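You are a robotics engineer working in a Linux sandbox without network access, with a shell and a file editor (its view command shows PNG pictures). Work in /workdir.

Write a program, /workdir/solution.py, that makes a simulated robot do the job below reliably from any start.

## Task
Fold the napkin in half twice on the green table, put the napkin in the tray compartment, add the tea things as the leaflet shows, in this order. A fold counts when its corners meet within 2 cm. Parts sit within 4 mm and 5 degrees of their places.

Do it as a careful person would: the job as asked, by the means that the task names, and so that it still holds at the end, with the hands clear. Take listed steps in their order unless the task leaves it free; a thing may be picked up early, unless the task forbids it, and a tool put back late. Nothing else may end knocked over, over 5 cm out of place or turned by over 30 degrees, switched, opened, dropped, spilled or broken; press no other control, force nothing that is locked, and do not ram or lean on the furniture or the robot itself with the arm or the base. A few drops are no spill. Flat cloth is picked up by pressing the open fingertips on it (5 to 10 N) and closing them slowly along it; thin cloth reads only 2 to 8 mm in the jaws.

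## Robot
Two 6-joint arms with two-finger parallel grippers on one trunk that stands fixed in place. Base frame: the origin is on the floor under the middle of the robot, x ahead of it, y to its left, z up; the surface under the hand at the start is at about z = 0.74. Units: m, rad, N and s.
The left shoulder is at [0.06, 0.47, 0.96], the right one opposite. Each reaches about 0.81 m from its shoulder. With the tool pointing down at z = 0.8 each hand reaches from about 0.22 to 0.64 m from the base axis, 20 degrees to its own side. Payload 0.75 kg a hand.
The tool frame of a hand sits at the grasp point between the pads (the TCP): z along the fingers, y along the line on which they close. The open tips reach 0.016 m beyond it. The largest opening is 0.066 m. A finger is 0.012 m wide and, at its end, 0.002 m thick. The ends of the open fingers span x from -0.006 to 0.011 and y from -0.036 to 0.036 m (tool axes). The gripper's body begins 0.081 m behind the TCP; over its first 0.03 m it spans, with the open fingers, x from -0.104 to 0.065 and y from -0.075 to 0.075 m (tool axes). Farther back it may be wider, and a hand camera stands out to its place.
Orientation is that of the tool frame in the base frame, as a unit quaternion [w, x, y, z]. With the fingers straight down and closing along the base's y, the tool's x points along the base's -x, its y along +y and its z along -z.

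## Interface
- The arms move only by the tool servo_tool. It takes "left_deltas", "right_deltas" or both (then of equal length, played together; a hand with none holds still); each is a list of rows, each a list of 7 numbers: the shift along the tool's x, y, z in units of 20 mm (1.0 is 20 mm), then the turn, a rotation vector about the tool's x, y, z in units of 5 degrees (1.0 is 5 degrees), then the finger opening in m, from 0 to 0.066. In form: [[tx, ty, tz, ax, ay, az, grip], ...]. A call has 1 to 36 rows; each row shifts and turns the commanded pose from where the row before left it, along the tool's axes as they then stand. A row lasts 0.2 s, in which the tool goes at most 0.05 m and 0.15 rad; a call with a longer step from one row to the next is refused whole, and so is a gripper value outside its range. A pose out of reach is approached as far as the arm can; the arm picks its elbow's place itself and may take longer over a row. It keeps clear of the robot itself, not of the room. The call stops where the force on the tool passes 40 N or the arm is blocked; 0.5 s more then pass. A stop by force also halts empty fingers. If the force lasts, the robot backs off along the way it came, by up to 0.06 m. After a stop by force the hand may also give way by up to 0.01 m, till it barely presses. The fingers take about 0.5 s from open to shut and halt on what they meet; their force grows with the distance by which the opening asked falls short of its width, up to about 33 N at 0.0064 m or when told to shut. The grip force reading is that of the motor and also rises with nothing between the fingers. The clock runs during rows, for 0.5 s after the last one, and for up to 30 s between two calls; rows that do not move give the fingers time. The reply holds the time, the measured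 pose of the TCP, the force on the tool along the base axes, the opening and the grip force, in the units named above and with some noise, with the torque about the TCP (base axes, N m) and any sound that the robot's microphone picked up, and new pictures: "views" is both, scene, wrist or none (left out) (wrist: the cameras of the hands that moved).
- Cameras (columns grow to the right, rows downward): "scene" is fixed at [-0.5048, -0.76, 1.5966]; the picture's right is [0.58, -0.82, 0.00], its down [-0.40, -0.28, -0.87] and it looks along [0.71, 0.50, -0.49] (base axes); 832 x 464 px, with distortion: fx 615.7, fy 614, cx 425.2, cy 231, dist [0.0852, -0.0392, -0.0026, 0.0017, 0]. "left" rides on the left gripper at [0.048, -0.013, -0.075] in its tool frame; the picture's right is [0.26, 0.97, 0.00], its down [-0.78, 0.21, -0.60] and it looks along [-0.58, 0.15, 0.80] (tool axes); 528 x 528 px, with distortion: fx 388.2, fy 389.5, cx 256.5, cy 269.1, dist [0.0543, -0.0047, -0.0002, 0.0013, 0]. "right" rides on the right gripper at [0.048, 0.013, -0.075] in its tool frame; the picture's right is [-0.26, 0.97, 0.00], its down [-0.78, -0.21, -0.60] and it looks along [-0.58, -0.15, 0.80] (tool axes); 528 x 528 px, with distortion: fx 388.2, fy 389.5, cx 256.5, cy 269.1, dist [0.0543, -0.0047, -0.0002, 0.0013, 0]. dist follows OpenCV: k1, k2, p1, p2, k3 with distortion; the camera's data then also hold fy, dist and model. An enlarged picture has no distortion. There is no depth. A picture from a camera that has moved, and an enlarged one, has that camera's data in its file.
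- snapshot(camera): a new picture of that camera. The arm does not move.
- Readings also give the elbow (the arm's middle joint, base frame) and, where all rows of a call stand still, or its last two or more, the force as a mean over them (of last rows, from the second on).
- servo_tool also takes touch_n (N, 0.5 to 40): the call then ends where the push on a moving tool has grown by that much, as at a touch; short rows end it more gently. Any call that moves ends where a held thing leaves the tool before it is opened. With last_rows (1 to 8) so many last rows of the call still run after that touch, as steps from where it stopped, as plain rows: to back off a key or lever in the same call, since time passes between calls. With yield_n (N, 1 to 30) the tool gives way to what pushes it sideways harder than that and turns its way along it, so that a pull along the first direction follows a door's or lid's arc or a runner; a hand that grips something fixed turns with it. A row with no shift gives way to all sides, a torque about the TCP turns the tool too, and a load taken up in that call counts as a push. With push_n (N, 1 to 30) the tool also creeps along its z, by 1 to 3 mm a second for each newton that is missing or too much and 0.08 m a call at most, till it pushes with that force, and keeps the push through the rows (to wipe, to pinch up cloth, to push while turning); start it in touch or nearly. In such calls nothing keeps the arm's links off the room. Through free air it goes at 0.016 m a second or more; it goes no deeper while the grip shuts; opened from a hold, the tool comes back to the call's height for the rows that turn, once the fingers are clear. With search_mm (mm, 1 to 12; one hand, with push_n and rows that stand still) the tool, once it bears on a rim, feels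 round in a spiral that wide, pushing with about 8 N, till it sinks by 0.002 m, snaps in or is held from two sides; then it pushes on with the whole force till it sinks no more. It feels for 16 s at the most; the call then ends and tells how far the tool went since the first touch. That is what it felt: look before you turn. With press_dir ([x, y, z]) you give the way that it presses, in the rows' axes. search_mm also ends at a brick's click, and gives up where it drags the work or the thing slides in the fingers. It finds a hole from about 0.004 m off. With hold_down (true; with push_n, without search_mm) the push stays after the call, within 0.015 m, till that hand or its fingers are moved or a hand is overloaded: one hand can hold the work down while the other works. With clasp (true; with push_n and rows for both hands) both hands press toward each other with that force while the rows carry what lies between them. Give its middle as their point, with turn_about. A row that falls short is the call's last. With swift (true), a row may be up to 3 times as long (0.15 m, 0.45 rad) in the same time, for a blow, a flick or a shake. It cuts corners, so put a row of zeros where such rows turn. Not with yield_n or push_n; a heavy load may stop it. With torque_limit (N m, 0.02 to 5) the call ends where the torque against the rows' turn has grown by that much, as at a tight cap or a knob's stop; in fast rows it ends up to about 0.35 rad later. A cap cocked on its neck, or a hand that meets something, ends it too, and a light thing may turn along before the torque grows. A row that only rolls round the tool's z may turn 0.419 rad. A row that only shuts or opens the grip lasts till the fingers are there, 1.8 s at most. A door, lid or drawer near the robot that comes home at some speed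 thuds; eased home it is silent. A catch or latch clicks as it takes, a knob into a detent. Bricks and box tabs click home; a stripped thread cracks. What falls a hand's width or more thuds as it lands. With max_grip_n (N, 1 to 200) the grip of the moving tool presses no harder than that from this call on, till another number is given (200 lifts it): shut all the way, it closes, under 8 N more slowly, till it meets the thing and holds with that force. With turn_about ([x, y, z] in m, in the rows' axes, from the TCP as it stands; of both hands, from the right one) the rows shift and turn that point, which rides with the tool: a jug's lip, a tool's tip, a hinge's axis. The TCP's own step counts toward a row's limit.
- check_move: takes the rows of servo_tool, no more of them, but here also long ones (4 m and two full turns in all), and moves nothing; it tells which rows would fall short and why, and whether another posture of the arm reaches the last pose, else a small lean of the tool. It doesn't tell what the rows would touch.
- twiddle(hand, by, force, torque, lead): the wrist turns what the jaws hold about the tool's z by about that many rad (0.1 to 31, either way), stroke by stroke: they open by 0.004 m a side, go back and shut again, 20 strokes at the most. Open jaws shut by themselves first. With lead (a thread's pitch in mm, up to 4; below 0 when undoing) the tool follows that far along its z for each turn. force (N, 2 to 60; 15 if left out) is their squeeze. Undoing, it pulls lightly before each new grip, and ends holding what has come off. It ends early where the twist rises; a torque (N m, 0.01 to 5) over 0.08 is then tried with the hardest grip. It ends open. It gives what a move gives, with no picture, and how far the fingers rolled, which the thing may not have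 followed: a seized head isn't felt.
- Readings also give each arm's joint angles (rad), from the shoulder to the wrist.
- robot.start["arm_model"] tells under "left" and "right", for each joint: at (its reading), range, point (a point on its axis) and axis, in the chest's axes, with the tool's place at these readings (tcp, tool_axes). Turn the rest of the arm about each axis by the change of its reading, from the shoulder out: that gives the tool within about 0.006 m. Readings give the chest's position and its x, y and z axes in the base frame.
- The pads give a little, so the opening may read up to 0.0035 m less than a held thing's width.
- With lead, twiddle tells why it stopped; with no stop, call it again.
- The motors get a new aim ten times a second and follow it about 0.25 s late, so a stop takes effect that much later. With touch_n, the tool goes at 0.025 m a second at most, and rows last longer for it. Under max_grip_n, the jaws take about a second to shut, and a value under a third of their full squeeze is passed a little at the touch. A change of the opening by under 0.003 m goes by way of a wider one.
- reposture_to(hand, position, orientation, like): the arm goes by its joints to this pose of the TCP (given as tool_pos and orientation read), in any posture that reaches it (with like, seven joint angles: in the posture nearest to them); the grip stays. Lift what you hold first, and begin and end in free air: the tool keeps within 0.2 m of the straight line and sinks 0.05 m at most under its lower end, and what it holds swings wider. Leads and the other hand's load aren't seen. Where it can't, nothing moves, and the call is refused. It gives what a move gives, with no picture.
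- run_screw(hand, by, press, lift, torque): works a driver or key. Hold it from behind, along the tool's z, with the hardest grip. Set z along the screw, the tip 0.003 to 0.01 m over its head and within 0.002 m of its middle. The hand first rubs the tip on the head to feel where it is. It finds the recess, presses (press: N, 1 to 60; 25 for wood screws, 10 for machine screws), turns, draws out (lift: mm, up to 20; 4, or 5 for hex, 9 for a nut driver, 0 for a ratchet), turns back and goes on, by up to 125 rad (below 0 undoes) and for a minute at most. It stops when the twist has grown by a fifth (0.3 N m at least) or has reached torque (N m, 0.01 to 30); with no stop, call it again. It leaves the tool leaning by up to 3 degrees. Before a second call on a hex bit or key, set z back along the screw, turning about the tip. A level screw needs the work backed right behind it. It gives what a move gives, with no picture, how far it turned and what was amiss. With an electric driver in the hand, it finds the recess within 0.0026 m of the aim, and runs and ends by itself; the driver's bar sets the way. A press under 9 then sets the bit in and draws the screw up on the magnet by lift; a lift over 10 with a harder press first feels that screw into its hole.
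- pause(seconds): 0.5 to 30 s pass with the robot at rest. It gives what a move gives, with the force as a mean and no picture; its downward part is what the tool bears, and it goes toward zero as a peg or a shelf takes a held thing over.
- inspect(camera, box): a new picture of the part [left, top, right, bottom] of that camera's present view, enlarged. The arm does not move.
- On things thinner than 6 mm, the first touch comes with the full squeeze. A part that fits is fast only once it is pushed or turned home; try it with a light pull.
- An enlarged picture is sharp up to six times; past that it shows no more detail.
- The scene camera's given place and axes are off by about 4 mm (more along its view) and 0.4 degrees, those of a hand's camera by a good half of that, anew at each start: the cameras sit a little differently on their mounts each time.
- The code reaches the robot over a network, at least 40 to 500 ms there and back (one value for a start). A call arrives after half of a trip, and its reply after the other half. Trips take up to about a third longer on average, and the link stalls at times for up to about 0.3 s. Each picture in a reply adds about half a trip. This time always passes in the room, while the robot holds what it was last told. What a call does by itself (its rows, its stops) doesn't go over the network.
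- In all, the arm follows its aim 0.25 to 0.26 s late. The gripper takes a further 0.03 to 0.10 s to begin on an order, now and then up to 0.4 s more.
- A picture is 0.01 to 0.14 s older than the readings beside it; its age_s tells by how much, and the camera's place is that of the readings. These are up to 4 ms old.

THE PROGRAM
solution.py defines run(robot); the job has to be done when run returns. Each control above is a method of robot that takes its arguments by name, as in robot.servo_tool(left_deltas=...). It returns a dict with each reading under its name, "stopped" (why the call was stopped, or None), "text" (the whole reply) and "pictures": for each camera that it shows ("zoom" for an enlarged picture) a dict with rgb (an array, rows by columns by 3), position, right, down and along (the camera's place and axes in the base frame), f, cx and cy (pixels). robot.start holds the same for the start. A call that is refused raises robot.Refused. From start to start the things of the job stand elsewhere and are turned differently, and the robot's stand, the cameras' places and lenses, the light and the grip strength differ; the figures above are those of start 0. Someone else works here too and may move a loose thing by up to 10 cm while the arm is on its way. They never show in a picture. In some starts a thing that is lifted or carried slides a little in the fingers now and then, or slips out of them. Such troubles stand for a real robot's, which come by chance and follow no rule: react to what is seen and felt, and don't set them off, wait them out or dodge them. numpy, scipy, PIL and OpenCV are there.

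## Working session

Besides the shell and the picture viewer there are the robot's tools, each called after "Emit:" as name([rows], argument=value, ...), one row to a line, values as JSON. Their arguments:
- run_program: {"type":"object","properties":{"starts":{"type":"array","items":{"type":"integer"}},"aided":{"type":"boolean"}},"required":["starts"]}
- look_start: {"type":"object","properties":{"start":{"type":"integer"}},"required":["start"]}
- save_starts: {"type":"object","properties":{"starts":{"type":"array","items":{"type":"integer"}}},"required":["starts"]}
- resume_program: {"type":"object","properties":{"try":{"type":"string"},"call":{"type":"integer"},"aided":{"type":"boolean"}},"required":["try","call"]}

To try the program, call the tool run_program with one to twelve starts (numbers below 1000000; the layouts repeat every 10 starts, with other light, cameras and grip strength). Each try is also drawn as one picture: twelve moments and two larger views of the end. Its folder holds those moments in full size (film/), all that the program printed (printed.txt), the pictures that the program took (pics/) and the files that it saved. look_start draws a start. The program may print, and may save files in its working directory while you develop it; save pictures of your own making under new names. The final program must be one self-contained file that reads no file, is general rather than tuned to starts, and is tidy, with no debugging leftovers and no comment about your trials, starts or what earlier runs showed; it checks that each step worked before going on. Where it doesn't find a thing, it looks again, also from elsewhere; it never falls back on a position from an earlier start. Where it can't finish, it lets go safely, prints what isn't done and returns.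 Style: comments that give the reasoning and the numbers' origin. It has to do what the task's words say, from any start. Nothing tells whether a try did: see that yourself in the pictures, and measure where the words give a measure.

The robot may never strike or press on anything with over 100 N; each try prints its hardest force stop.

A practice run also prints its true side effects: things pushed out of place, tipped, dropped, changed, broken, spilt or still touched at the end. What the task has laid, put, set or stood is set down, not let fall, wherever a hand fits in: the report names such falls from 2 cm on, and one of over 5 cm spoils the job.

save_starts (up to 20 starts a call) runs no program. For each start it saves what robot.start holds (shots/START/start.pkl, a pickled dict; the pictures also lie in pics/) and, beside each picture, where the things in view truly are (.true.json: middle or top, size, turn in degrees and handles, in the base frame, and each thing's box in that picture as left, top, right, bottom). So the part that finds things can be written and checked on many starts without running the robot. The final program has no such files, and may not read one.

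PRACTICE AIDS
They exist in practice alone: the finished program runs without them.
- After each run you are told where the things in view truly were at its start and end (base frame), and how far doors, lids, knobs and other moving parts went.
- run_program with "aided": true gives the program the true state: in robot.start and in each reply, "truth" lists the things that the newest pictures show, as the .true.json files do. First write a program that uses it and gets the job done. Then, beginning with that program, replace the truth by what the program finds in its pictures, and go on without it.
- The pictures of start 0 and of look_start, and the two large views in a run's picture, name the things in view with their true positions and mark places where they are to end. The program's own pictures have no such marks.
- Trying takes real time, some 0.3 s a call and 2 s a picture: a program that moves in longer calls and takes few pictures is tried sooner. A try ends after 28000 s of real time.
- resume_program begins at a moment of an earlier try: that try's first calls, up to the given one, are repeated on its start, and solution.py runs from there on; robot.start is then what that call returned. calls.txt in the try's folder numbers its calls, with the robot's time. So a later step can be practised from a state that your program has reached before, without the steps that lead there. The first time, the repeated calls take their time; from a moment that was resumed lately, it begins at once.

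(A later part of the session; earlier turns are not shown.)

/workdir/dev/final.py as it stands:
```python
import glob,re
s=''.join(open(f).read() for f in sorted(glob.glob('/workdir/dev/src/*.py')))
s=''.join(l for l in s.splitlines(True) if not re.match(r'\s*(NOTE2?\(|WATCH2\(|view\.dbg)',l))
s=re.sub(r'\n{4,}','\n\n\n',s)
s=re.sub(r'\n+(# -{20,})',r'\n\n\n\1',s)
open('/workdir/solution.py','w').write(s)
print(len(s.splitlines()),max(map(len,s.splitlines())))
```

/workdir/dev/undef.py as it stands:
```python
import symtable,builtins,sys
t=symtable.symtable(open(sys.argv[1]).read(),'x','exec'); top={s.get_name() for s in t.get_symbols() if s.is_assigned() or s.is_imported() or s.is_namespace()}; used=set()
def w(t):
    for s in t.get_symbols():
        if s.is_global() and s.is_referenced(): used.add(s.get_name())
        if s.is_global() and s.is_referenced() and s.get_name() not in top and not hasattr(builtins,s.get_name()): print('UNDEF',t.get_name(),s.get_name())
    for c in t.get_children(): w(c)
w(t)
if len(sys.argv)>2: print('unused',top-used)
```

View /tmp/a.png

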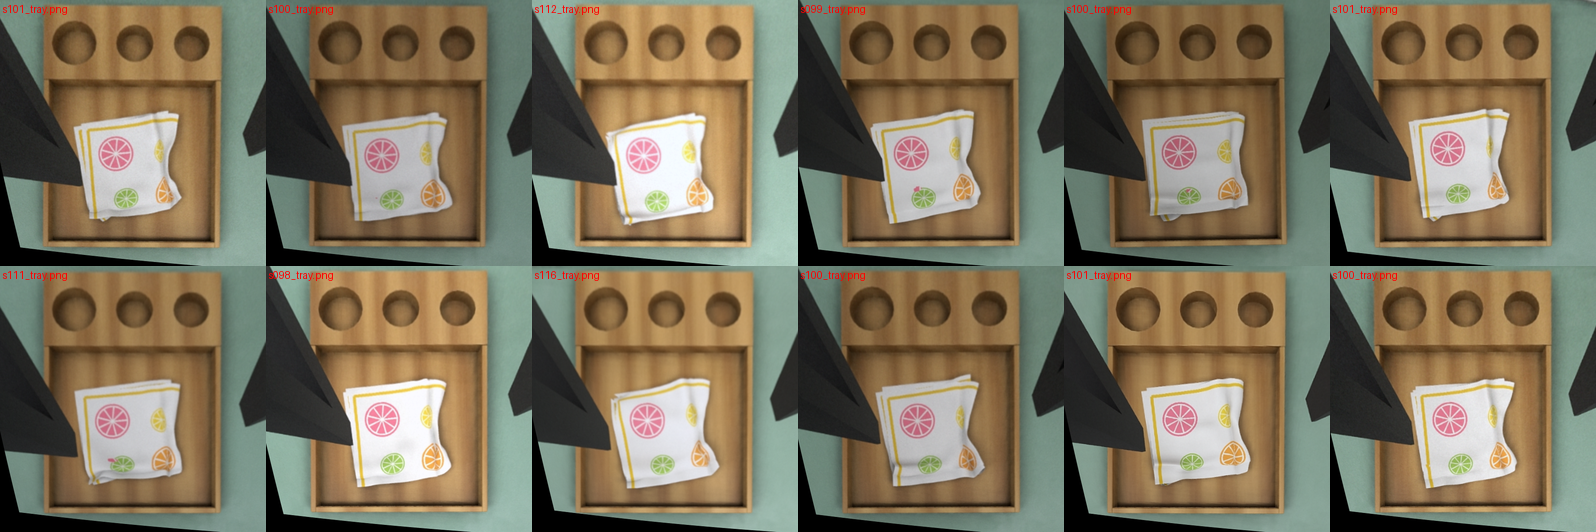

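```bash
cd /workdir/dev; cp -r src src_089; cat src/g_tea.py
```

```text
# ---------------------------------------------------------------- the tea things
#
# Only the right hand reaches the tray. What it can't reach, the left hand first sets down
# between the arms. A thing is put down with the lean of the hand with which it was taken.

# In the leaflet's order: what each thing goes into, how deep, and the radius that has to enter.
LEAFLET = {"beaker": ("left recess", 0.018, 0.030), "strainer": ("beaker", 0.05, 0.0225),
           "panda lid": ("strainer", 0.007, 0.0237), "caddy": ("middle recess", 0.018, 0.025),
           "sugar pot": ("right recess", 0.018, 0.024), "sugar lid": ("sugar pot", 0.0055, 0.02)}
PAD = np.array([0.0025, 0.0, 0.005])     # midway between the pads' middles, in tool axes
# Room kept in travel beside things, over the table and over things. The arm strays by up to
# 8 mm, and a thing may slide 15 mm down the pads before it leaves them.
BESIDE, LOW, ABOVE = 0.014, 0.017, 0.025
# Where the left hand looks over its side from (mirrored for the right): x and y from its
# shoulder, and heading. Each was chosen to show the most that the fingers hide in those before.
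LOOKOUTS = [(0.3, -0.2, 0), (0.3, -0.1, -75), (0.35, -0.05, -15), (0.3, -0.35, -15), (0.45, -0.2, -105)]

# The arm, its tool's axes for taking a thing, and the (cost, axes) with which it can put it down.
Plan = namedtuple("Plan", "arm take puts")


@lru_cache
def hand_points(opening):
    """Points all over the hand, in tool axes."""
    solids = [(FINGER + [0, opening / 2, 0]) * [1, side, 1] for side in (1, -1)] + [box_corners(*b) for b in HAND]
    lines = [np.linspace(a, b, 2 + int(norm(b - a) / 0.02)) for corners in solids for a, b in combinations(corners, 2)]
    return np.unique(np.concatenate(lines), axis=0)


def opening_for(width):
    return min(width + 0.018, OPEN)


def holding(hold, axes, foot, up=UP):
    """The tool's pose, turned from axes as little as may be, that puts the held thing so."""
    hinge = np.cross(axes @ hold[1][:, 2], up)
    axes = turn(unit(hinge) * np.arcsin(norm(hinge))) @ axes
    return foot - axes @ hold[0], axes


def backed(pose, by=0.05):
    """The pose drawn back along the fingers, from where the camera shows what they will take."""
    return pose[0] - by * pose[1][:, 2], pose[1]


def wrist_turn(arm, pose):
    """By how many degrees the hand is turned from facing outward."""
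    return wrap(bearing(pose[1][:, 1]) - 90 - arm.outward(pose[0]))


class TeaSet:
    """Keeps track of the tray and the tea things, and moves the things."""

    def __init__(self, rig, tray, middle):
        self.rig, self.tray = rig, tray
        self.middle = middle     # a place on the table that both hands reach
        self.things = {}         # the pose of each thing as last seen
        self.done = []
        self.name = None         # the thing whose turn it is
        self.arm = None          # the arm whose fingers are round it
        self.hold = None         # its pose in that tool's frame while it is held

    # ---- where things are, and where they belong

    def missing(self):
        return [name for name in LEAFLET if name not in self.done]

    def seat(self, name):
        """Where a thing's foot belongs."""
        holder, depth, _ = LEAFLET[name]
        if holder in RECESSES:
            return self.tray.point(RECESSES[holder], TRAY_RIM - depth)
        return self.things[holder][0] + (SHAPES[holder].height - depth) * UP

    def twist(self, axes):
        """By how many degrees the thing has to turn from these axes: the panda faces the compartment."""
        return wrap(self.tray.heading + 180 - bearing(axes[:, 0])) if self.name == "panda lid" else 0.0

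    def sits(self):
        """Whether the thing is in its place, within the task's limits less the error of seeing."""
        foot, own = self.things[self.name]
        off = foot - self.seat(self.name)
        NOTE("sits", off, np.degrees(own[:2, 2]).round(1), self.twist(own))
        return norm(off[:2]) < 0.0035 and off[2] < 0.005 and max(np.degrees(norm(own[:, 2] - UP)),
                                                                 abs(self.twist(own))) < 3.5

    def fallen(self):
        return int(self.things[self.name][1][2, 2] < 0.7)

    def gaps(self, points):
        """For the tray, the napkin and each other thing: how far the points are beside and above it."""
        yield self.tray.distance(points), points[..., 2] - self.rig.table - TRAY_RIM
        solids = [self.tray.point(COMPARTMENT, 0.035) + 0.1 * ring(4)]
        for name in self.things.keys() - {self.name}:
            solids += list(SHAPES[name].points(self.things[name]))
        for solid in solids:
            beside, radii = (np.hypot(*(p - solid.mean(0)).T[:2]).T for p in (points, solid))
            yield beside - radii.max(), points[..., 2] - solid[:, 2].max()

    def room(self, points):
        return min(np.maximum(*gap).min() for gap in self.gaps(points))

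    def free_place(self, around):
        """A place on the table near this one, with room for a thing and the fingers."""
        places = [around + [x, y, 0] for x in (0, 0.03, 0.06) for y in np.arange(-0.06, 0.07, 0.02)]
        return max(places, key=lambda p: min(self.room(p[None]), 0.075) - 0.3 * norm(p - around))

    # ---- looking

    def others(self, name):
        """The (shape, pose) of all that may hide a thing or a recess."""
        poses = {other: (self.tray.point(place), np.eye(3)) for other, place in RECESSES.items()}
        return [(SHAPES[other], pose) for other, pose in {**poses, **self.things}.items() if other != name]

    def to_lookout(self, arm, number=0):
        """Go to a lookout; returns the middle of what it shows."""
        (x, y, heading), side = LOOKOUTS[number], SIDE[arm.name]
        place = at_height(arm.shoulder + [x, side * y, 0], self.rig.table)
        if norm(arm.pose()[0] - place - 0.3 * UP) > 0.02:
            self.travel(arm, (place + 0.3 * UP, attitude(side * heading, -15)))
        return place + 0.15 * along(side * heading)

    def survey(self):
        """Find all things that aren't yet in their places, from as many lookouts as it takes."""
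        missing, sights = self.missing(), []
        for arm in self.rig.arms.values():
            self.to_lookout(self.rig.other(arm))
            for number in range(len(LOOKOUTS)):
                middle = self.to_lookout(arm, number)
                sights.append((self.rig.look(arm.name), middle))
                for name in list(missing):
                    pose = find_shape(SHAPES[name], sights[-1:])
                    if pose and self.tray.distance(pose[0]) > 0:
                        self.things[name] = find_face(sights[-1][0], pose) if name == "panda lid" else pose
                        missing.remove(name)
                NOTE("survey", missing)
                # A later thing that stays hidden is kept clear of where it was last seen.
                if not missing or self.name not in missing and len(sights) >= 3:
                    return
        # Having slipped from a hand, it may stand on the tray or lie anywhere.
        raised = [(view, at_height(middle, z)) for view, middle in sights if view.camera == "right"
                  for z in (self.seat(self.name)[2], self.rig.table + TRAY_RIM, self.rig.table + TRAY_FLOOR + 0.003)]
        pose = find_shape(SHAPES[self.name], raised) or find_shape(SHAPES[self.name], sights + raised, guess_fallen)
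        NOTE("second pass", pose and (pose[0], pose[1][:, 2]))
        if not pose:
            raise Trouble(f"the {self.name} was not found")
        self.things[self.name] = pose

    def measure(self, view, name, pose, spread):
        """Where exactly a close view shows a thing or recess that should have this pose."""
        found, shown, fit = refit(view, SHAPES[name], pose, spread, self.others(name))
        NOTE("measure", name, found[0] - pose[0], np.degrees(found[1][:2, 2]).round(1), shown, fit)
        if shown < 0.2 or fit < max(0.45, 0.18 / shown):
            raise Trouble(f"the {name} was not where it had been seen")
        return find_face(view, found) if name == "panda lid" else found

    def check_hold(self, view):
        """Look how the thing sits in the jaws now; it may have slid."""
        p, r = self.arm.pose()
        expected = p + r @ self.hold[0], r @ self.hold[1]
        pose, shown, fit = refit(view, SHAPES[self.name], expected, LOOSE)
        NOTE("hold", (pose[0] - expected[0]) @ r, np.degrees(turn_of(pose[1] @ expected[1].T) @ r).round(1), shown, fit)
        foot, own = self.things[self.name] = pose if fit > 0.4 else expected
        self.hold = (foot - p) @ r, r.T @ own

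    def check_tray(self):
        """Look whether the tray has been moved, along with what is in it."""
        for arm in self.rig.arms.values():
            self.to_lookout(arm)
        tray = find_tray(self.rig, self.tray)
        if max(norm(tray.point(place) - self.tray.point(place)) for place in RECESSES.values()) > 0.01:
            self.tray = tray
            for name in self.done:
                self.things[name] = self.seat(name), self.things[name][1]

    def check_all(self):
        """Look over the full tray. If the topmost things are still in place, so are those under them."""
        arm, axes = self.rig.right, attitude(self.tray.heading)
        self.travel(arm, arm.stretched(self.tray.point((-0.1, 0.02), 0.24), axes))
        view = self.rig.look(arm.name)
        for name in ("panda lid", "caddy", "sugar lid"):
            pose, shown, fit = refit(view, SHAPES[name], self.things[name], STANDING, self.others(name))
            NOTE("last", name, pose[0] - self.things[name][0], shown, fit)
            if shown > 0.3 and (fit < 0.35 or norm(pose[0] - self.things[name][0]) > 0.012):
                self.done.remove(name)

    # ---- planning

    def hindrance(self, arm, grip, axes, width):
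        """How awkward it is to have the pads there: the mm of room lacking round the hand,
        plus 0.1 for each degree of lean and 0.04 for each degree that the wrist is turned."""
        position = grip - axes @ PAD
        # Lifting takes some reach, and a stretched elbow reads its friction as a large force.
        if not all(arm.reaches(position + spare, axes) for spare in (0.02 * along(arm.outward(grip)), 0.08 * UP)):
            return np.inf
        hand = position + hand_points(opening_for(width)) @ axes.T
        if hand[:, 2].min() < self.rig.table + 0.002:
            return np.inf
        return (max(0, 12 - 1e3 * self.room(hand)) + 0.1 * np.degrees(norm(axes[:, 2] + UP))
                + 0.04 * abs(wrist_turn(arm, (grip, axes))))

    def best_put(self, plan, place):
        """The plan's cheapest (cost, axes) for putting; each degree that the thing ends askew costs 0.2."""
        def askew(axes):
            own = axes @ plan.take.T @ self.things[self.name][1]
            # A thing that stays lying is easiest to stand up with its top toward the shoulder.
            return self.twist(own) if own[2, 2] > 0.5 else wrap(bearing(-own[:, 2]) - plan.arm.outward(place))

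        return min(((cost + 0.2 * abs(askew(axes)), axes) for cost, axes in plan.puts), key=lambda put: put[0])

    def plan(self, arm, place, righting=0):
        """The best Plan to bring the thing to the place, righted by so many degrees; None if none."""
        shape, (foot, own) = SHAPES[self.name], self.things[self.name]
        height, width = shape.grips[self.fallen()]
        topple = turn(unit(np.cross(UP, own[:, 2])) * np.radians(righting))
        end = place + (height * (topple.T @ own)[2, 2] - shape.points((0, topple.T @ own))[..., 2].min()) * UP
        if self.fallen():        # the jaws have to close across it, but may be rolled about it
            takes = [turn(own[:, 2] * np.radians(roll)) @ topple @ turn(UP * np.radians(bearing(own[:, 2]) + back))
                     for roll in range(-24, 25, 12) for back in (0, 180)]
            leans = range(-35, 61, 5)
        else:
            takes = [turn(UP * np.radians(arm.outward(foot) + aside)) for aside in range(-90, 91, 15)]
            leans = range(5, 56, 5)
        headings = arm.outward(place) + np.arange(-90, 91, 15)
        headings += wrap(arm.outward(foot) + self.twist(own) - headings[0], 15)
        best, least = None, np.inf
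        for lean in sorted(leans, key=abs):
            if least < 0.2 * abs(lean):
                break
            puts = [(self.hindrance(arm, end, attitude(h, lean), width), attitude(h, lean)) for h in headings]
            for take in takes:
                plan = Plan(arm, take @ attitude(0, lean), puts)
                cost = self.hindrance(arm, foot + height * own[:, 2], plan.take, width) + self.best_put(plan, place)[0]
                if cost < least:
                    best, least = plan, cost
        NOTE("plan", arm.name, self.name, least, best and [(round(bearing(a[:, 1]) - 90), round(np.degrees(np.arccos(-a[2, 2])))) for a in (best.take, self.best_put(best, place)[1])])
        return best

    def way(self, arm, goal):
        """Poses up to the goal that keep clear of everything. A held thing stays low and rather
        goes round others than over them: should it slip, it then comes to no harm."""
        start, points = arm.pose(), hand_points(arm.width if self.hold else OPEN)
        if self.hold:
            points = np.concatenate([points, *SHAPES[self.name].points(self.hold)])
        # The hand turns by way of facing outward, even if that is longer: the wrist has a stop.
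        swing = np.radians(np.diff([arm.outward(pose[0]) + wrist_turn(arm, pose) for pose in (start, goal)])) * UP
        end = goal[0], turn(-swing) @ goal[1]
        count = max(steps_between(start, end, 0.022 if self.hold else 0.036, 0.11), int(norm(swing) / 0.11))
        steps, shares = np.arange(count + 1), np.linspace(0, 1, count + 1)
        line = start[0] + shares[:, None] * (goal[0] - start[0])
        if self.hold:
            line[1:-1, 2] = line[:, 2].min()
        axes = np.array([turn(share * swing) @ between(start, end, share)[1] for share in shares])
        points = points @ axes.transpose(0, 2, 1)
        margins = np.minimum(BESIDE, 0.002 + 0.006 * np.minimum(steps, count - steps))[:, None]  # slow at the ends
        aside, ways = np.cross(UP, unit(at_height(goal[0] - start[0], 0))), []
        for bends in product((0, -0.05, 0.05, -0.1, 0.1), repeat=2):
            way = line + np.interp(shares, [0, 0.25, 0.75, 1], [0, *bends, 0])[:, None] * aside
            swept = way[:, None] + points
            lifts = [((ABOVE - above) * (beside < margins)).max(1) for beside, above in self.gaps(swept)]
            needed = way[:, 2] + np.max(lifts + [self.rig.table + LOW - swept[..., 2].min(1)], 0)
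            # A height is reached a step before it is needed, climbing 35 mm a step.
            way[:, 2] = (needed - 0.035 * np.maximum(np.abs(steps - steps[:, None]) - 1, 0)).max(1)
            length = np.linalg.norm(np.diff([start[0], *way, goal[0]], axis=0), axis=1).sum()
            ways.append((length + 3 * way[:, 2].mean(), list(zip(way, axes))))
        ways = [way for _, way in sorted(ways, key=lambda way: way[0])]
        way = next((way for way in ways if all(arm.reaches(*pose) for pose in way[2:-2:2])), ways[0])
        return [pose for pose in way if min(norm(pose[0] - start[0]), norm(pose[0] - goal[0])) > 1e-6] + [goal]

    # ---- moving

    def travel(self, arm, goal):
        if self.hold:
            self.carry(self.way(arm, goal), 0.12)
        else:
            self.rig.go({arm: self.way(arm, goal)}, speed=0.22, grip=OPEN, rest=1)

    def carry(self, path, speed):
        width = self.arm.width
        if self.rig.go({self.arm: path}, speed, "left the tool", rest=1) or self.arm.width < width - 0.007:
            self.hold = None
            raise Trouble(f"the {self.name} slipped from the hand")

    def take(self, plan):
        """Look at the thing from close by, and grip it."""
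        rig, (arm, axes, _) = self.rig, plan
        height, width = SHAPES[self.name].grips[self.fallen()]

        def grip():
            foot, own = self.things[self.name]
            return foot + height * own[:, 2] - axes @ PAD, axes

        self.to_lookout(rig.other(arm))
        self.travel(arm, backed(grip()))
        pose = self.things[self.name]
        spread = FALLEN if self.fallen() else STANDING if self.tray.distance(pose[0]) > 0 else LOOSE
        foot, own = self.things[self.name] = self.measure(rig.look(arm.name), self.name, pose, spread)
        rig.fingers([arm], opening_for(width), rows=2, rest=0, poses={arm: backed(grip(), 0.04)})
        self.arm = arm
        rig.go({arm: [grip()]}, speed=0.05, rest=1)
        if norm(arm.pose()[0] - grip()[0]) < 0.009:  # else a finger has landed on something
            rig.trim({arm: grip()}, 0.0016, 1)
            rig.fingers([arm], width - 0.009, rows=3)
        NOTE("gripped", arm.width, arm.squeeze, arm.pose()[0] - grip()[0])
        if abs(arm.width + 0.0015 - width) > 0.003:  # the pads give by about 1.5 mm
            raise Trouble(f"the {self.name} could not be gripped")
        p, r = arm.pose()
        self.hold = (foot - p) @ r - [0, (grip()[0] - p) @ r[:, 1], 0], r.T @ own  # the jaws centre it

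    def release(self):
        """Open the jaws and draw the hand back."""
        arm, self.arm, self.hold = self.arm, None, None
        arm.push = 0.0
        self.rig.fingers([arm], opening_for(arm.width + 0.002), rows=3, rest=1, poses={arm: arm.pose()})
        self.rig.go({arm: [backed(arm.pose())]}, speed=0.07, rest=1)

    def lower(self, path):
        """Go down the path slowly, and press until the thing bears; returns where its foot is."""
        self.rig.move({self.arm: path}, speed=0.02, free=False)
        self.rig.press([self.arm], 6)  # enough to overcome the joints' friction
        p, r = self.arm.pose()
        self.things[self.name] = p + r @ self.hold[0], holding(self.hold, r, p)[1] @ self.hold[1]
        return self.things[self.name][0]

    def set_down(self, place, axes):
        """Stand the held thing on the table."""
        def over(height):
            lowest = SHAPES[self.name].points((axes @ self.hold[0], axes @ self.hold[1]))[..., 2].min()
            return at_height(place - axes @ PAD, place[2] + height - lowest), axes

        self.travel(self.arm, over(LOW))
        self.check_hold(self.rig.look(self.arm.name))
        foot = self.lower([over(0.001)])
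        NOTE("set", foot - place)
        foot[2] = place[2]
        self.release()

    def hand_over(self):
        """Set the thing down between the arms. A fallen one is righted by 80 degrees, which is what
        the table leaves the hand, and from where it tips onto its foot; failing that it is turned."""
        fallen = self.fallen()
        for righting, arm in product((80, 0) if fallen else (0,), self.rig.arms.values()):
            place = self.free_place(self.middle + [0, 0.1 * fallen * SIDE[arm.name], 0])
            plan = self.plan(arm, place, righting)
            if plan:
                self.take(plan)
                self.set_down(place, self.best_put(plan, place)[1])
                return self.survey() if fallen else None
        raise Trouble(f"the {self.name} is out of reach")

    def insert(self, axes, beyond):
        """Put the held thing into its holder; returns whether it went in.

        The play is under a millimetre, less than the arm's accuracy. So the thing comes tilted
        and too far by beyond: its near edge dips in, which centres it sideways. It is drawn back till
        that edge meets the wall, and only then stood upright."""
        rig, arm, name, shape = self.rig, self.arm, self.name, SHAPES[self.name]
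        holder, depth, radius = LEAFLET[name]
        axes = turn(UP * np.radians(np.clip(self.twist(axes @ self.hold[1]), -8, 8))) @ axes
        ahead, aside = unit(at_height(-axes[:, 0], 0)), axes[:, 1]

        def station(forward, height, tilt, across=0.0):
            foot = self.seat(name) + forward * ahead + across * aside + max(depth + height, -0.002) * UP
            return holding(self.hold, axes, foot, turn(-aside * np.radians(tilt)) @ UP)

        def merit(pose):
            points = np.concatenate([hand_points(arm.width), *shape.points(self.hold)])
            room = min(self.room(pose[0] + points @ pose[1].T), 0.008)
            return arm.reaches(*pose) + room - 0.01 * norm(pose[0] - arm.pose()[0])

        # The held thing hides the holder, except from beside it, with the holder's mouth
        # 8 mm to the camera's side of the fingers.
        p, r = station(0, ABOVE, 9)
        forward = (0.008 - (self.seat(name) + depth * UP - p) @ r[:, 0]) / -(ahead @ r[:, 0])
        beside = [station(forward, ABOVE, 9, side * (2 * shape.radius + 0.01)) for side in (-1, 1)]
        self.travel(arm, max(beside, key=merit))
        view = rig.look(arm.name)
        self.check_hold(view)
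        foot = self.seat(name) - (SHAPES[holder].height - depth) * UP
        found = self.measure(view, holder, (foot, np.eye(3)), STANDING)
        if holder in RECESSES:
            self.tray.middle = self.tray.middle + at_height(found[0] - foot, 0)
        else:
            self.things[holder] = found
        # The strainer has play enough, and a lid's brim allows no more than 7 degrees.
        tilt = 0 if depth > 0.03 else 9 if depth > 0.01 else 7
        beyond *= bool(tilt)
        over = station(beyond, radius * np.sin(np.radians(tilt)) + 0.007, tilt)
        self.carry([station(beyond, 0.02, tilt), over], 0.08)
        rig.trim({arm: over}, 0.0013, 2)
        NOTE("over", arm.pose()[0] - over[0])
        WATCH2(rig, name, self.seat(name), "over")
        entry = [station(beyond, -0.004, tilt), station(-1.3 * beyond, -0.0045, tilt), station(-beyond / 2, -0.01, 0)]
        if holder == "strainer":  # it slides 3 mm each way in the beaker, so its lid draws it to the middle
            self.things[holder] = self.seat(holder), found[1]
        foot = self.lower(entry + [station(0, -depth, 0)])
        NOTE("in", foot - self.seat(name), arm.force)
        if (foot - self.seat(name))[2] < max(0.0035, depth / 2):
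            return True
        rig.press([arm], 0)
        return False

    def put_in(self, plan):
        """Put the thing in its place, and look how it sits."""
        self.take(plan)
        axes = self.best_put(plan, self.seat(self.name))[1]
        if not any(self.insert(axes, beyond) for beyond in (0.003, 0.002, 0.005)):
            raise Trouble(f"the {self.name} would not go into its place")
        self.release()
        # What has sunk in deep can't be tilted; a lid can.
        spread = UPRIGHT if LEAFLET[self.name][1] > 0.01 else LOOSE
        self.things[self.name] = self.measure(self.rig.look(plan.arm.name), self.name, self.things[self.name], spread)
        WATCH2(self.rig, self.name, self.seat(self.name), "end")

    def let_go(self):
        """Free the hand; what it holds is stood on the table."""
        if self.hold:
            place, (p, axes) = self.free_place(self.middle), self.arm.pose()
            swing = self.arm.outward(place) + 90 - bearing(axes[:, 1])
            self.set_down(place, holding(self.hold, turn(UP * np.radians(swing)) @ axes, p)[1])
        elif self.arm:
            self.release()

    def add(self, name):
        """Bring one thing to its place, looking at everything anew after whatever goes wrong."""
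        self.name = name
        for attempts_left in range(7, -1, -1):
            try:
                self.survey()
                for _ in range(6):
                    if self.sits():
                        return self.done.append(name)
                    plan = not self.fallen() and self.plan(self.rig.right, self.seat(name))
                    self.put_in(plan) if plan else self.hand_over()
                raise Trouble(f"the {name} would not sit right")
            except Trouble as trouble:
                NOTE("TROUBLE", trouble)
                self.let_go()
                if not attempts_left:
                    raise
                self.check_tray()
```

```bash
cd /workdir/dev; sed -n 60,250p src/d_see.py
```

```text
        """Which points the shape, grown by the margin, hides from the eye; all in its own frame."""
        way = points[:, None] + unit(eye - points)[:, None] * np.geomspace(5e-4, 0.2, 70)[:, None]
        off_axis, z = np.hypot(way[..., 0], way[..., 1]), way[..., 2]
        hidden = np.zeros(len(points), bool)
        for radii, ends, _ in self.drums:
            inside = (off_axis < np.interp(z, ends, radii) + margin) & (z > ends[0] - margin) & (z < ends[1] + margin)
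            hidden |= inside.any(1)
        return hidden

    def outline(self, eye):
        """Points of the lines seen from the eye; for each the way along, a way out and the tone."""
        lines, around = [], ring(48)
        for radius, z, tone in self.circles:
            lines.append((radius * around + z * UP, np.cross(UP, around), around, tone))
        for radii, ends, tone in self.drums:
            if tone is None:
                continue
            # An edge belongs to the outline where either the wall shows or the end, but not both.
            reach = np.polyval(np.polyfit(ends, radii, 1), eye[2])  # the wall's radius, were it at eye level
            facing = around @ eye > reach
            for radius, z, end_shows in zip(radii, ends, (eye[2] < ends[0], eye[2] > ends[1])):
                edge = around[facing != end_shows]
                lines.append((radius * edge + z * UP, np.cross(UP, edge), edge, tone))
            if abs(reach) < norm(eye[:2]):
                heights = np.arange(ends[0] + 0.003, ends[1] - 0.002, 0.004)[:, None]
                for side in (1, -1):
                    out = along(bearing(eye) + side * np.degrees(np.arccos(reach / norm(eye[:2]))))
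                    lines.append((np.interp(heights, ends, radii) * out + heights * UP, UP, out, tone))
        columns = np.array([np.concatenate([line[k] + 0 * line[0] for line in lines]) for k in range(4)])
        return columns[:, ~self.hides(columns[0], eye, -0.0004)]


def find_edges(view, pixels, normals, tones, reach):
    """Along each normal, the place within reach (px) where the tone falls most, and by how much."""
    steps = np.arange(-reach - 2, reach + 2.1, 0.5)
    line = pixels[:, None] + normals[:, None] * steps[:, None]
    logs, clear = view.sample(line, view.logs), view.sample(line, view.clear) > 0.99
    change = logs[:, :-6] - logs[:, 6:] + logs[:, 2:-4] - logs[:, 4:-2]
    size = np.linalg.norm(change - 0.75 * change.mean(2, keepdims=True), axis=2)  # hue counts more than light
    fall = np.where(tones.any(1)[:, None], (change * tones[:, None]).sum(2), size) * clear[:, :-6] * clear[:, 6:]
    # Of two falls that are both plain, the one nearer to the expected place is the likelier.
    best = 1 + (np.tanh(fall / 0.6) * (1 - 0.3 * (steps[3:-3] / reach) ** 2))[:, 1:-1].argmax(1)
    rows = np.arange(len(line))
    for _ in range(3):
        best = np.clip(best + fall[rows[:, None], best[:, None] + [-1, 0, 1]].argmax(1) - 1, 1, fall.shape[1] - 2)
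    a, b, c = (fall[rows, best + k] for k in (-1, 0, 1))
    offset = steps[3 + best] + 0.5 * np.clip((c - a) / np.maximum(4 * b - 2 * a - 2 * c, 1e-6), -1, 1)
    return pixels + normals * offset[:, None], b, clear[:, len(steps) // 2 + np.arange(-4, 5)].all(1)


def fit_shape(view, shape, pose, spread, others=(), reach=0.008):
    """Fit the outline to the picture, from a rough pose (foot, axes) that may be off by spread.

    others are (shape, pose) of things that may hide it. Returns the pose, the share of the
    outline that could show, and the share of that which does."""
    x = np.zeros(6)

    def posed(x):
        axes = turn(x[3:]) @ pose[1]
        return pose[0] + x[:3] + shape.grips[0, 0] * (pose[1] - axes)[:, 2], axes

    scale = view.focal[0] / norm(pose[0] + pose[1][:, 2] * shape.height - view.place)  # px per m
    for width in np.maximum(np.round(scale * reach * np.array([1, 0.5, 0.25, 0.12])), 3):
        foot, axes = posed(x)
        points, runs, outs, tones = shape.outline((view.place - foot) @ axes)
        placed = foot + points @ axes.T
        pixels, normals = view.normals(placed, runs @ axes.T)
        normals *= np.sign(((view.project(placed + 1e-3 * outs @ axes.T) - pixels) * normals).sum(1))[:, None]
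        edges, falls, shown = find_edges(view, pixels, normals, tones, width)
        for other, (p, r) in others:
            shown &= ~other.hides((placed - p) @ r, (view.place - p) @ r, 0.002)
        good = shown & (falls > 0.09)
        if good.sum() < 10:
            return pose, shown.mean(), 0.0

        def misfit(x):
            foot, axes = posed(x)
            return ((view.project(foot + points[good] @ axes.T) - edges[good]) * normals[good]).sum(1)

        # Neighbouring points err alike, so each counts as if it were 3 pixels uncertain.
        x = best_fit(lambda x: misfit(x) / 3, x, 0.2, 3, np.zeros(6), spread)
    fitting = np.abs(misfit(x)) < max(1.2, 0.0005 * scale)
    view.dbg = (edges[good], fitting, points[good], outs[good], normals[good], tones[good])
    return posed(x), shown.mean(), fitting.sum() / shown.sum()


# The tea things and the tray's recesses, measured in close pictures.
SHAPES = {
    "beaker": Shape([(30, 2, 90, ANY)], [(26.5, 90, ANY)],
                    [(27, 30, 90, "pink"), (8, 23, 90, "grey")], [(72, 60), (52, 60)], (90, "pink")),
    "strainer": Shape([(29, 49.5, 65, ANY), ((21, 23.5), 1, 50, ANY)], [(24.5, 65.5, DARK)],
                      [(0, 22, 65, "dark"), (25.5, 28.5, 65, "bright"), (25.5, 28.5, 65, "grey")],
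                      [(61, 58), (57, 58)], (81, "grey"), 0.45),
    "panda lid": Shape([(30, 7.5, 10, ANY), (23, 0, 7.5, None), (12, 16, 39, None)], [],
                       [(17, 28, 9, "pink"), (0, 9, 27, "grey")], [(28, 24), (9, 60)], (130, "pink"), 0.75),
    "caddy": Shape([(25, 47.5, 62.5, ANY), (24.5, 1, 48, GREEN)], [],
                   [(0, 12, 63, "gold wood"), (16, 23, 63, "gold wood")], [(52, 50), (36, 49)],
                   (90, "green lime gold"), 0.45),
    "sugar pot": Shape([(24, 2, 52, ANY)], [(20.5, 52, ANY)],
                       [(21, 24, 52, "yellow gold"), (0, 17, 52, "grey")], [(41, 48), (32, 48)],
                       (90, "yellow gold")),
    "sugar lid": Shape([(24, 5.5, 8, ANY), (19, 0, 5.5, None), (8.7, 23, 26, ANY), (5, 8, 30, None)], [],
                       [(12, 22, 8, "yellow gold"), (0, 6, 25, "lime green")], [(26, 17), (7, 48)],
                       (130, "yellow gold")),
    "left recess": Shape([(30.7, 0, 24, None)], [(30.7, 24, DARK)]),
    "middle recess": Shape([(25.8, 0, 24, None)], [(25.8, 24, DARK)]),
    "right recess": Shape([(24.8, 0, 24, None)], [(24.8, 24, DARK)]),
}


def peaks(grid, score, least):
    """The places of a score's three highest peaks, as far as they pass least."""
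    for _ in range(3):
        _, best, _, cell = cv2.minMaxLoc(score)
        if best > least:
            yield grid.point(cell)
        cv2.circle(score, cell, round(0.025 / grid.step), 0, -1)


def guess_standing(view, shape, middle):
    """Rough poses in which the shape may stand on the level of this point, going by its colours."""
    grid = Grid(middle, 0.34, 0.002)
    radii = grid.step * np.hypot(*np.mgrid[-20:21, -20:21])
    score = 1.0
    for inner, outer, height, hues in shape.patches:
        kernel = np.float32((radii >= inner) & (radii <= outer))
        shown = view.sample(view.project(grid.points() + height * UP), coloured(view, hues) * view.clear)
        score = score * cv2.filter2D(shown, -1, kernel / kernel.sum(), borderType=cv2.BORDER_CONSTANT)
    return [(place, np.eye(3)) for place in peaks(grid, cv2.GaussianBlur(score, (0, 0), 0.7), 0.15)]


def guess_fallen(view, shape, middle):
    """The same for lying on its side, turned any way, or upside down."""
    tilt, hues = shape.fallen
    grid = Grid(middle + 0.025 * UP, 0.34, 0.002)  # every thing lies about 5 cm high and wide
    shown = view.sample(view.project(grid.points()), coloured(view, hues) * view.clear)
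    for place in peaks(grid, cv2.GaussianBlur(shown, (0, 0), 8) - cv2.GaussianBlur(shown, (0, 0), 20), 0.3):
        for heading, angle in [(heading, tilt) for heading in range(0, 360, 20)] + [(0, 179)]:
            axes = turn(UP * np.radians(heading)) @ turn([0, np.radians(angle), 0])
            points = np.concatenate(shape.points((0, axes)))
            yield at_height(place - (points.min(0) + points.max(0)) / 2, middle[2] - points[:, 2].min()), axes


def top_evidence(view, shape, pose):
    """Above 0 if the top's colours show where the pose has it, below 0 if they should but don't."""
    share = seen = 1.0
    for inner, outer, height, hues in shape.patches:
        points = np.linspace(inner, outer, 4)[:, None, None] * ring(16) + height * UP
        pixels = view.project(pose[0] + points @ pose[1].T)
        share *= view.sample(pixels, coloured(view, hues) * view.clear).mean()
        seen *= view.sample(pixels, view.clear).mean()
    # Seen more than 60 degrees from the side, a glossy foot mirrors the table and tells nothing.
    return max(0, 2 * unit(view.place - pose[0]) @ pose[1][:, 2] - 1) * (share - 0.15 * seen)


def find_shape(shape, sights, guess=guess_standing):
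    """The pose that the sights (view, a point on the level searched) bear out best, or None."""
    spread, reach = (STANDING, 0.005) if guess is guess_standing else (FALLEN, 0.012)
    found = []
    for view, middle in sights:
        for rough in guess(view, shape, middle):
            pose, shown, fit = fit_shape(view, shape, rough, spread, reach=reach)
            NOTE2(pose, view.n, shown, fit)
            found.append((fit * min(1, shown / 0.6), pose))  # a small part of an outline fits too easily
    found = [(fit, pose) for fit, pose in found if fit > shape.sure]
    support = [fit + sum(f for f, other in found if norm(other[0] - pose[0]) < 0.012) for fit, pose in found]
    if guess is guess_fallen:    # the outline of a drum doesn't tell its two ends apart
        support = [fits * np.exp(3 * sum(top_evidence(view, shape, pose) for view, _ in sights))
                   for fits, (_, pose) in zip(support, found)]
    return found[np.argmax(support)][1] if found else None


def refit(view, shape, pose, spread, others=()):
    """Like fit_shape, for a thing that is mostly where it is expected but may be 15 mm off."""
    fits = [fit_shape(view, shape, pose, spread, others, reach) for reach in (0.003, 0.008, 0.016)]
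    return fits[np.argmax([fit[2] - 0.03 * k for k, fit in enumerate(fits)])]


def find_face(view, pose):
    """The panda lid's pose with its x axis where the panda looks, going by its ears and eyes."""
    marks = 1e-3 * np.array([(0, y, 35) for y in (-10, -8, -6, 6, 8, 10)] + [(10.8, y, 28.5) for y in (-4.6, 4.6)])
    head = pose[0] + 0.027 * pose[1][:, 2]
    light = cv2.GaussianBlur(view.rgb[..., 0], (0, 0), 0.001 * view.focal[0] / norm(head - view.place))
    axes = np.array([pose[1] @ turn(UP * np.radians(angle)) for angle in range(360)])
    points = pose[0] + marks @ axes.transpose(0, 2, 1)
    shades = view.sample(view.project(points), light)
    # The ears stand up and always show; the eyes only do on the camera's side of the head.
    shown = ((unit(points - head) @ unit(view.place - head)) > 0.1) | (marks[:, 0] == 0)
    return pose[0], axes[((0.6 * np.median(shades) - shades) * shown).sum(1).argmax()]
```

```bash
cd /workdir/dev; python3 final.py; cd ..; python3 dev/undef.py solution.py u; python3 -m py_compile solution.py; grep -n -i -E "NOTE|dbg|open\(|truth|start [0-9]|trial" solution.py; cp solution.py dev/final_090.py
```

```text
1860 119
unused {'run'}
```

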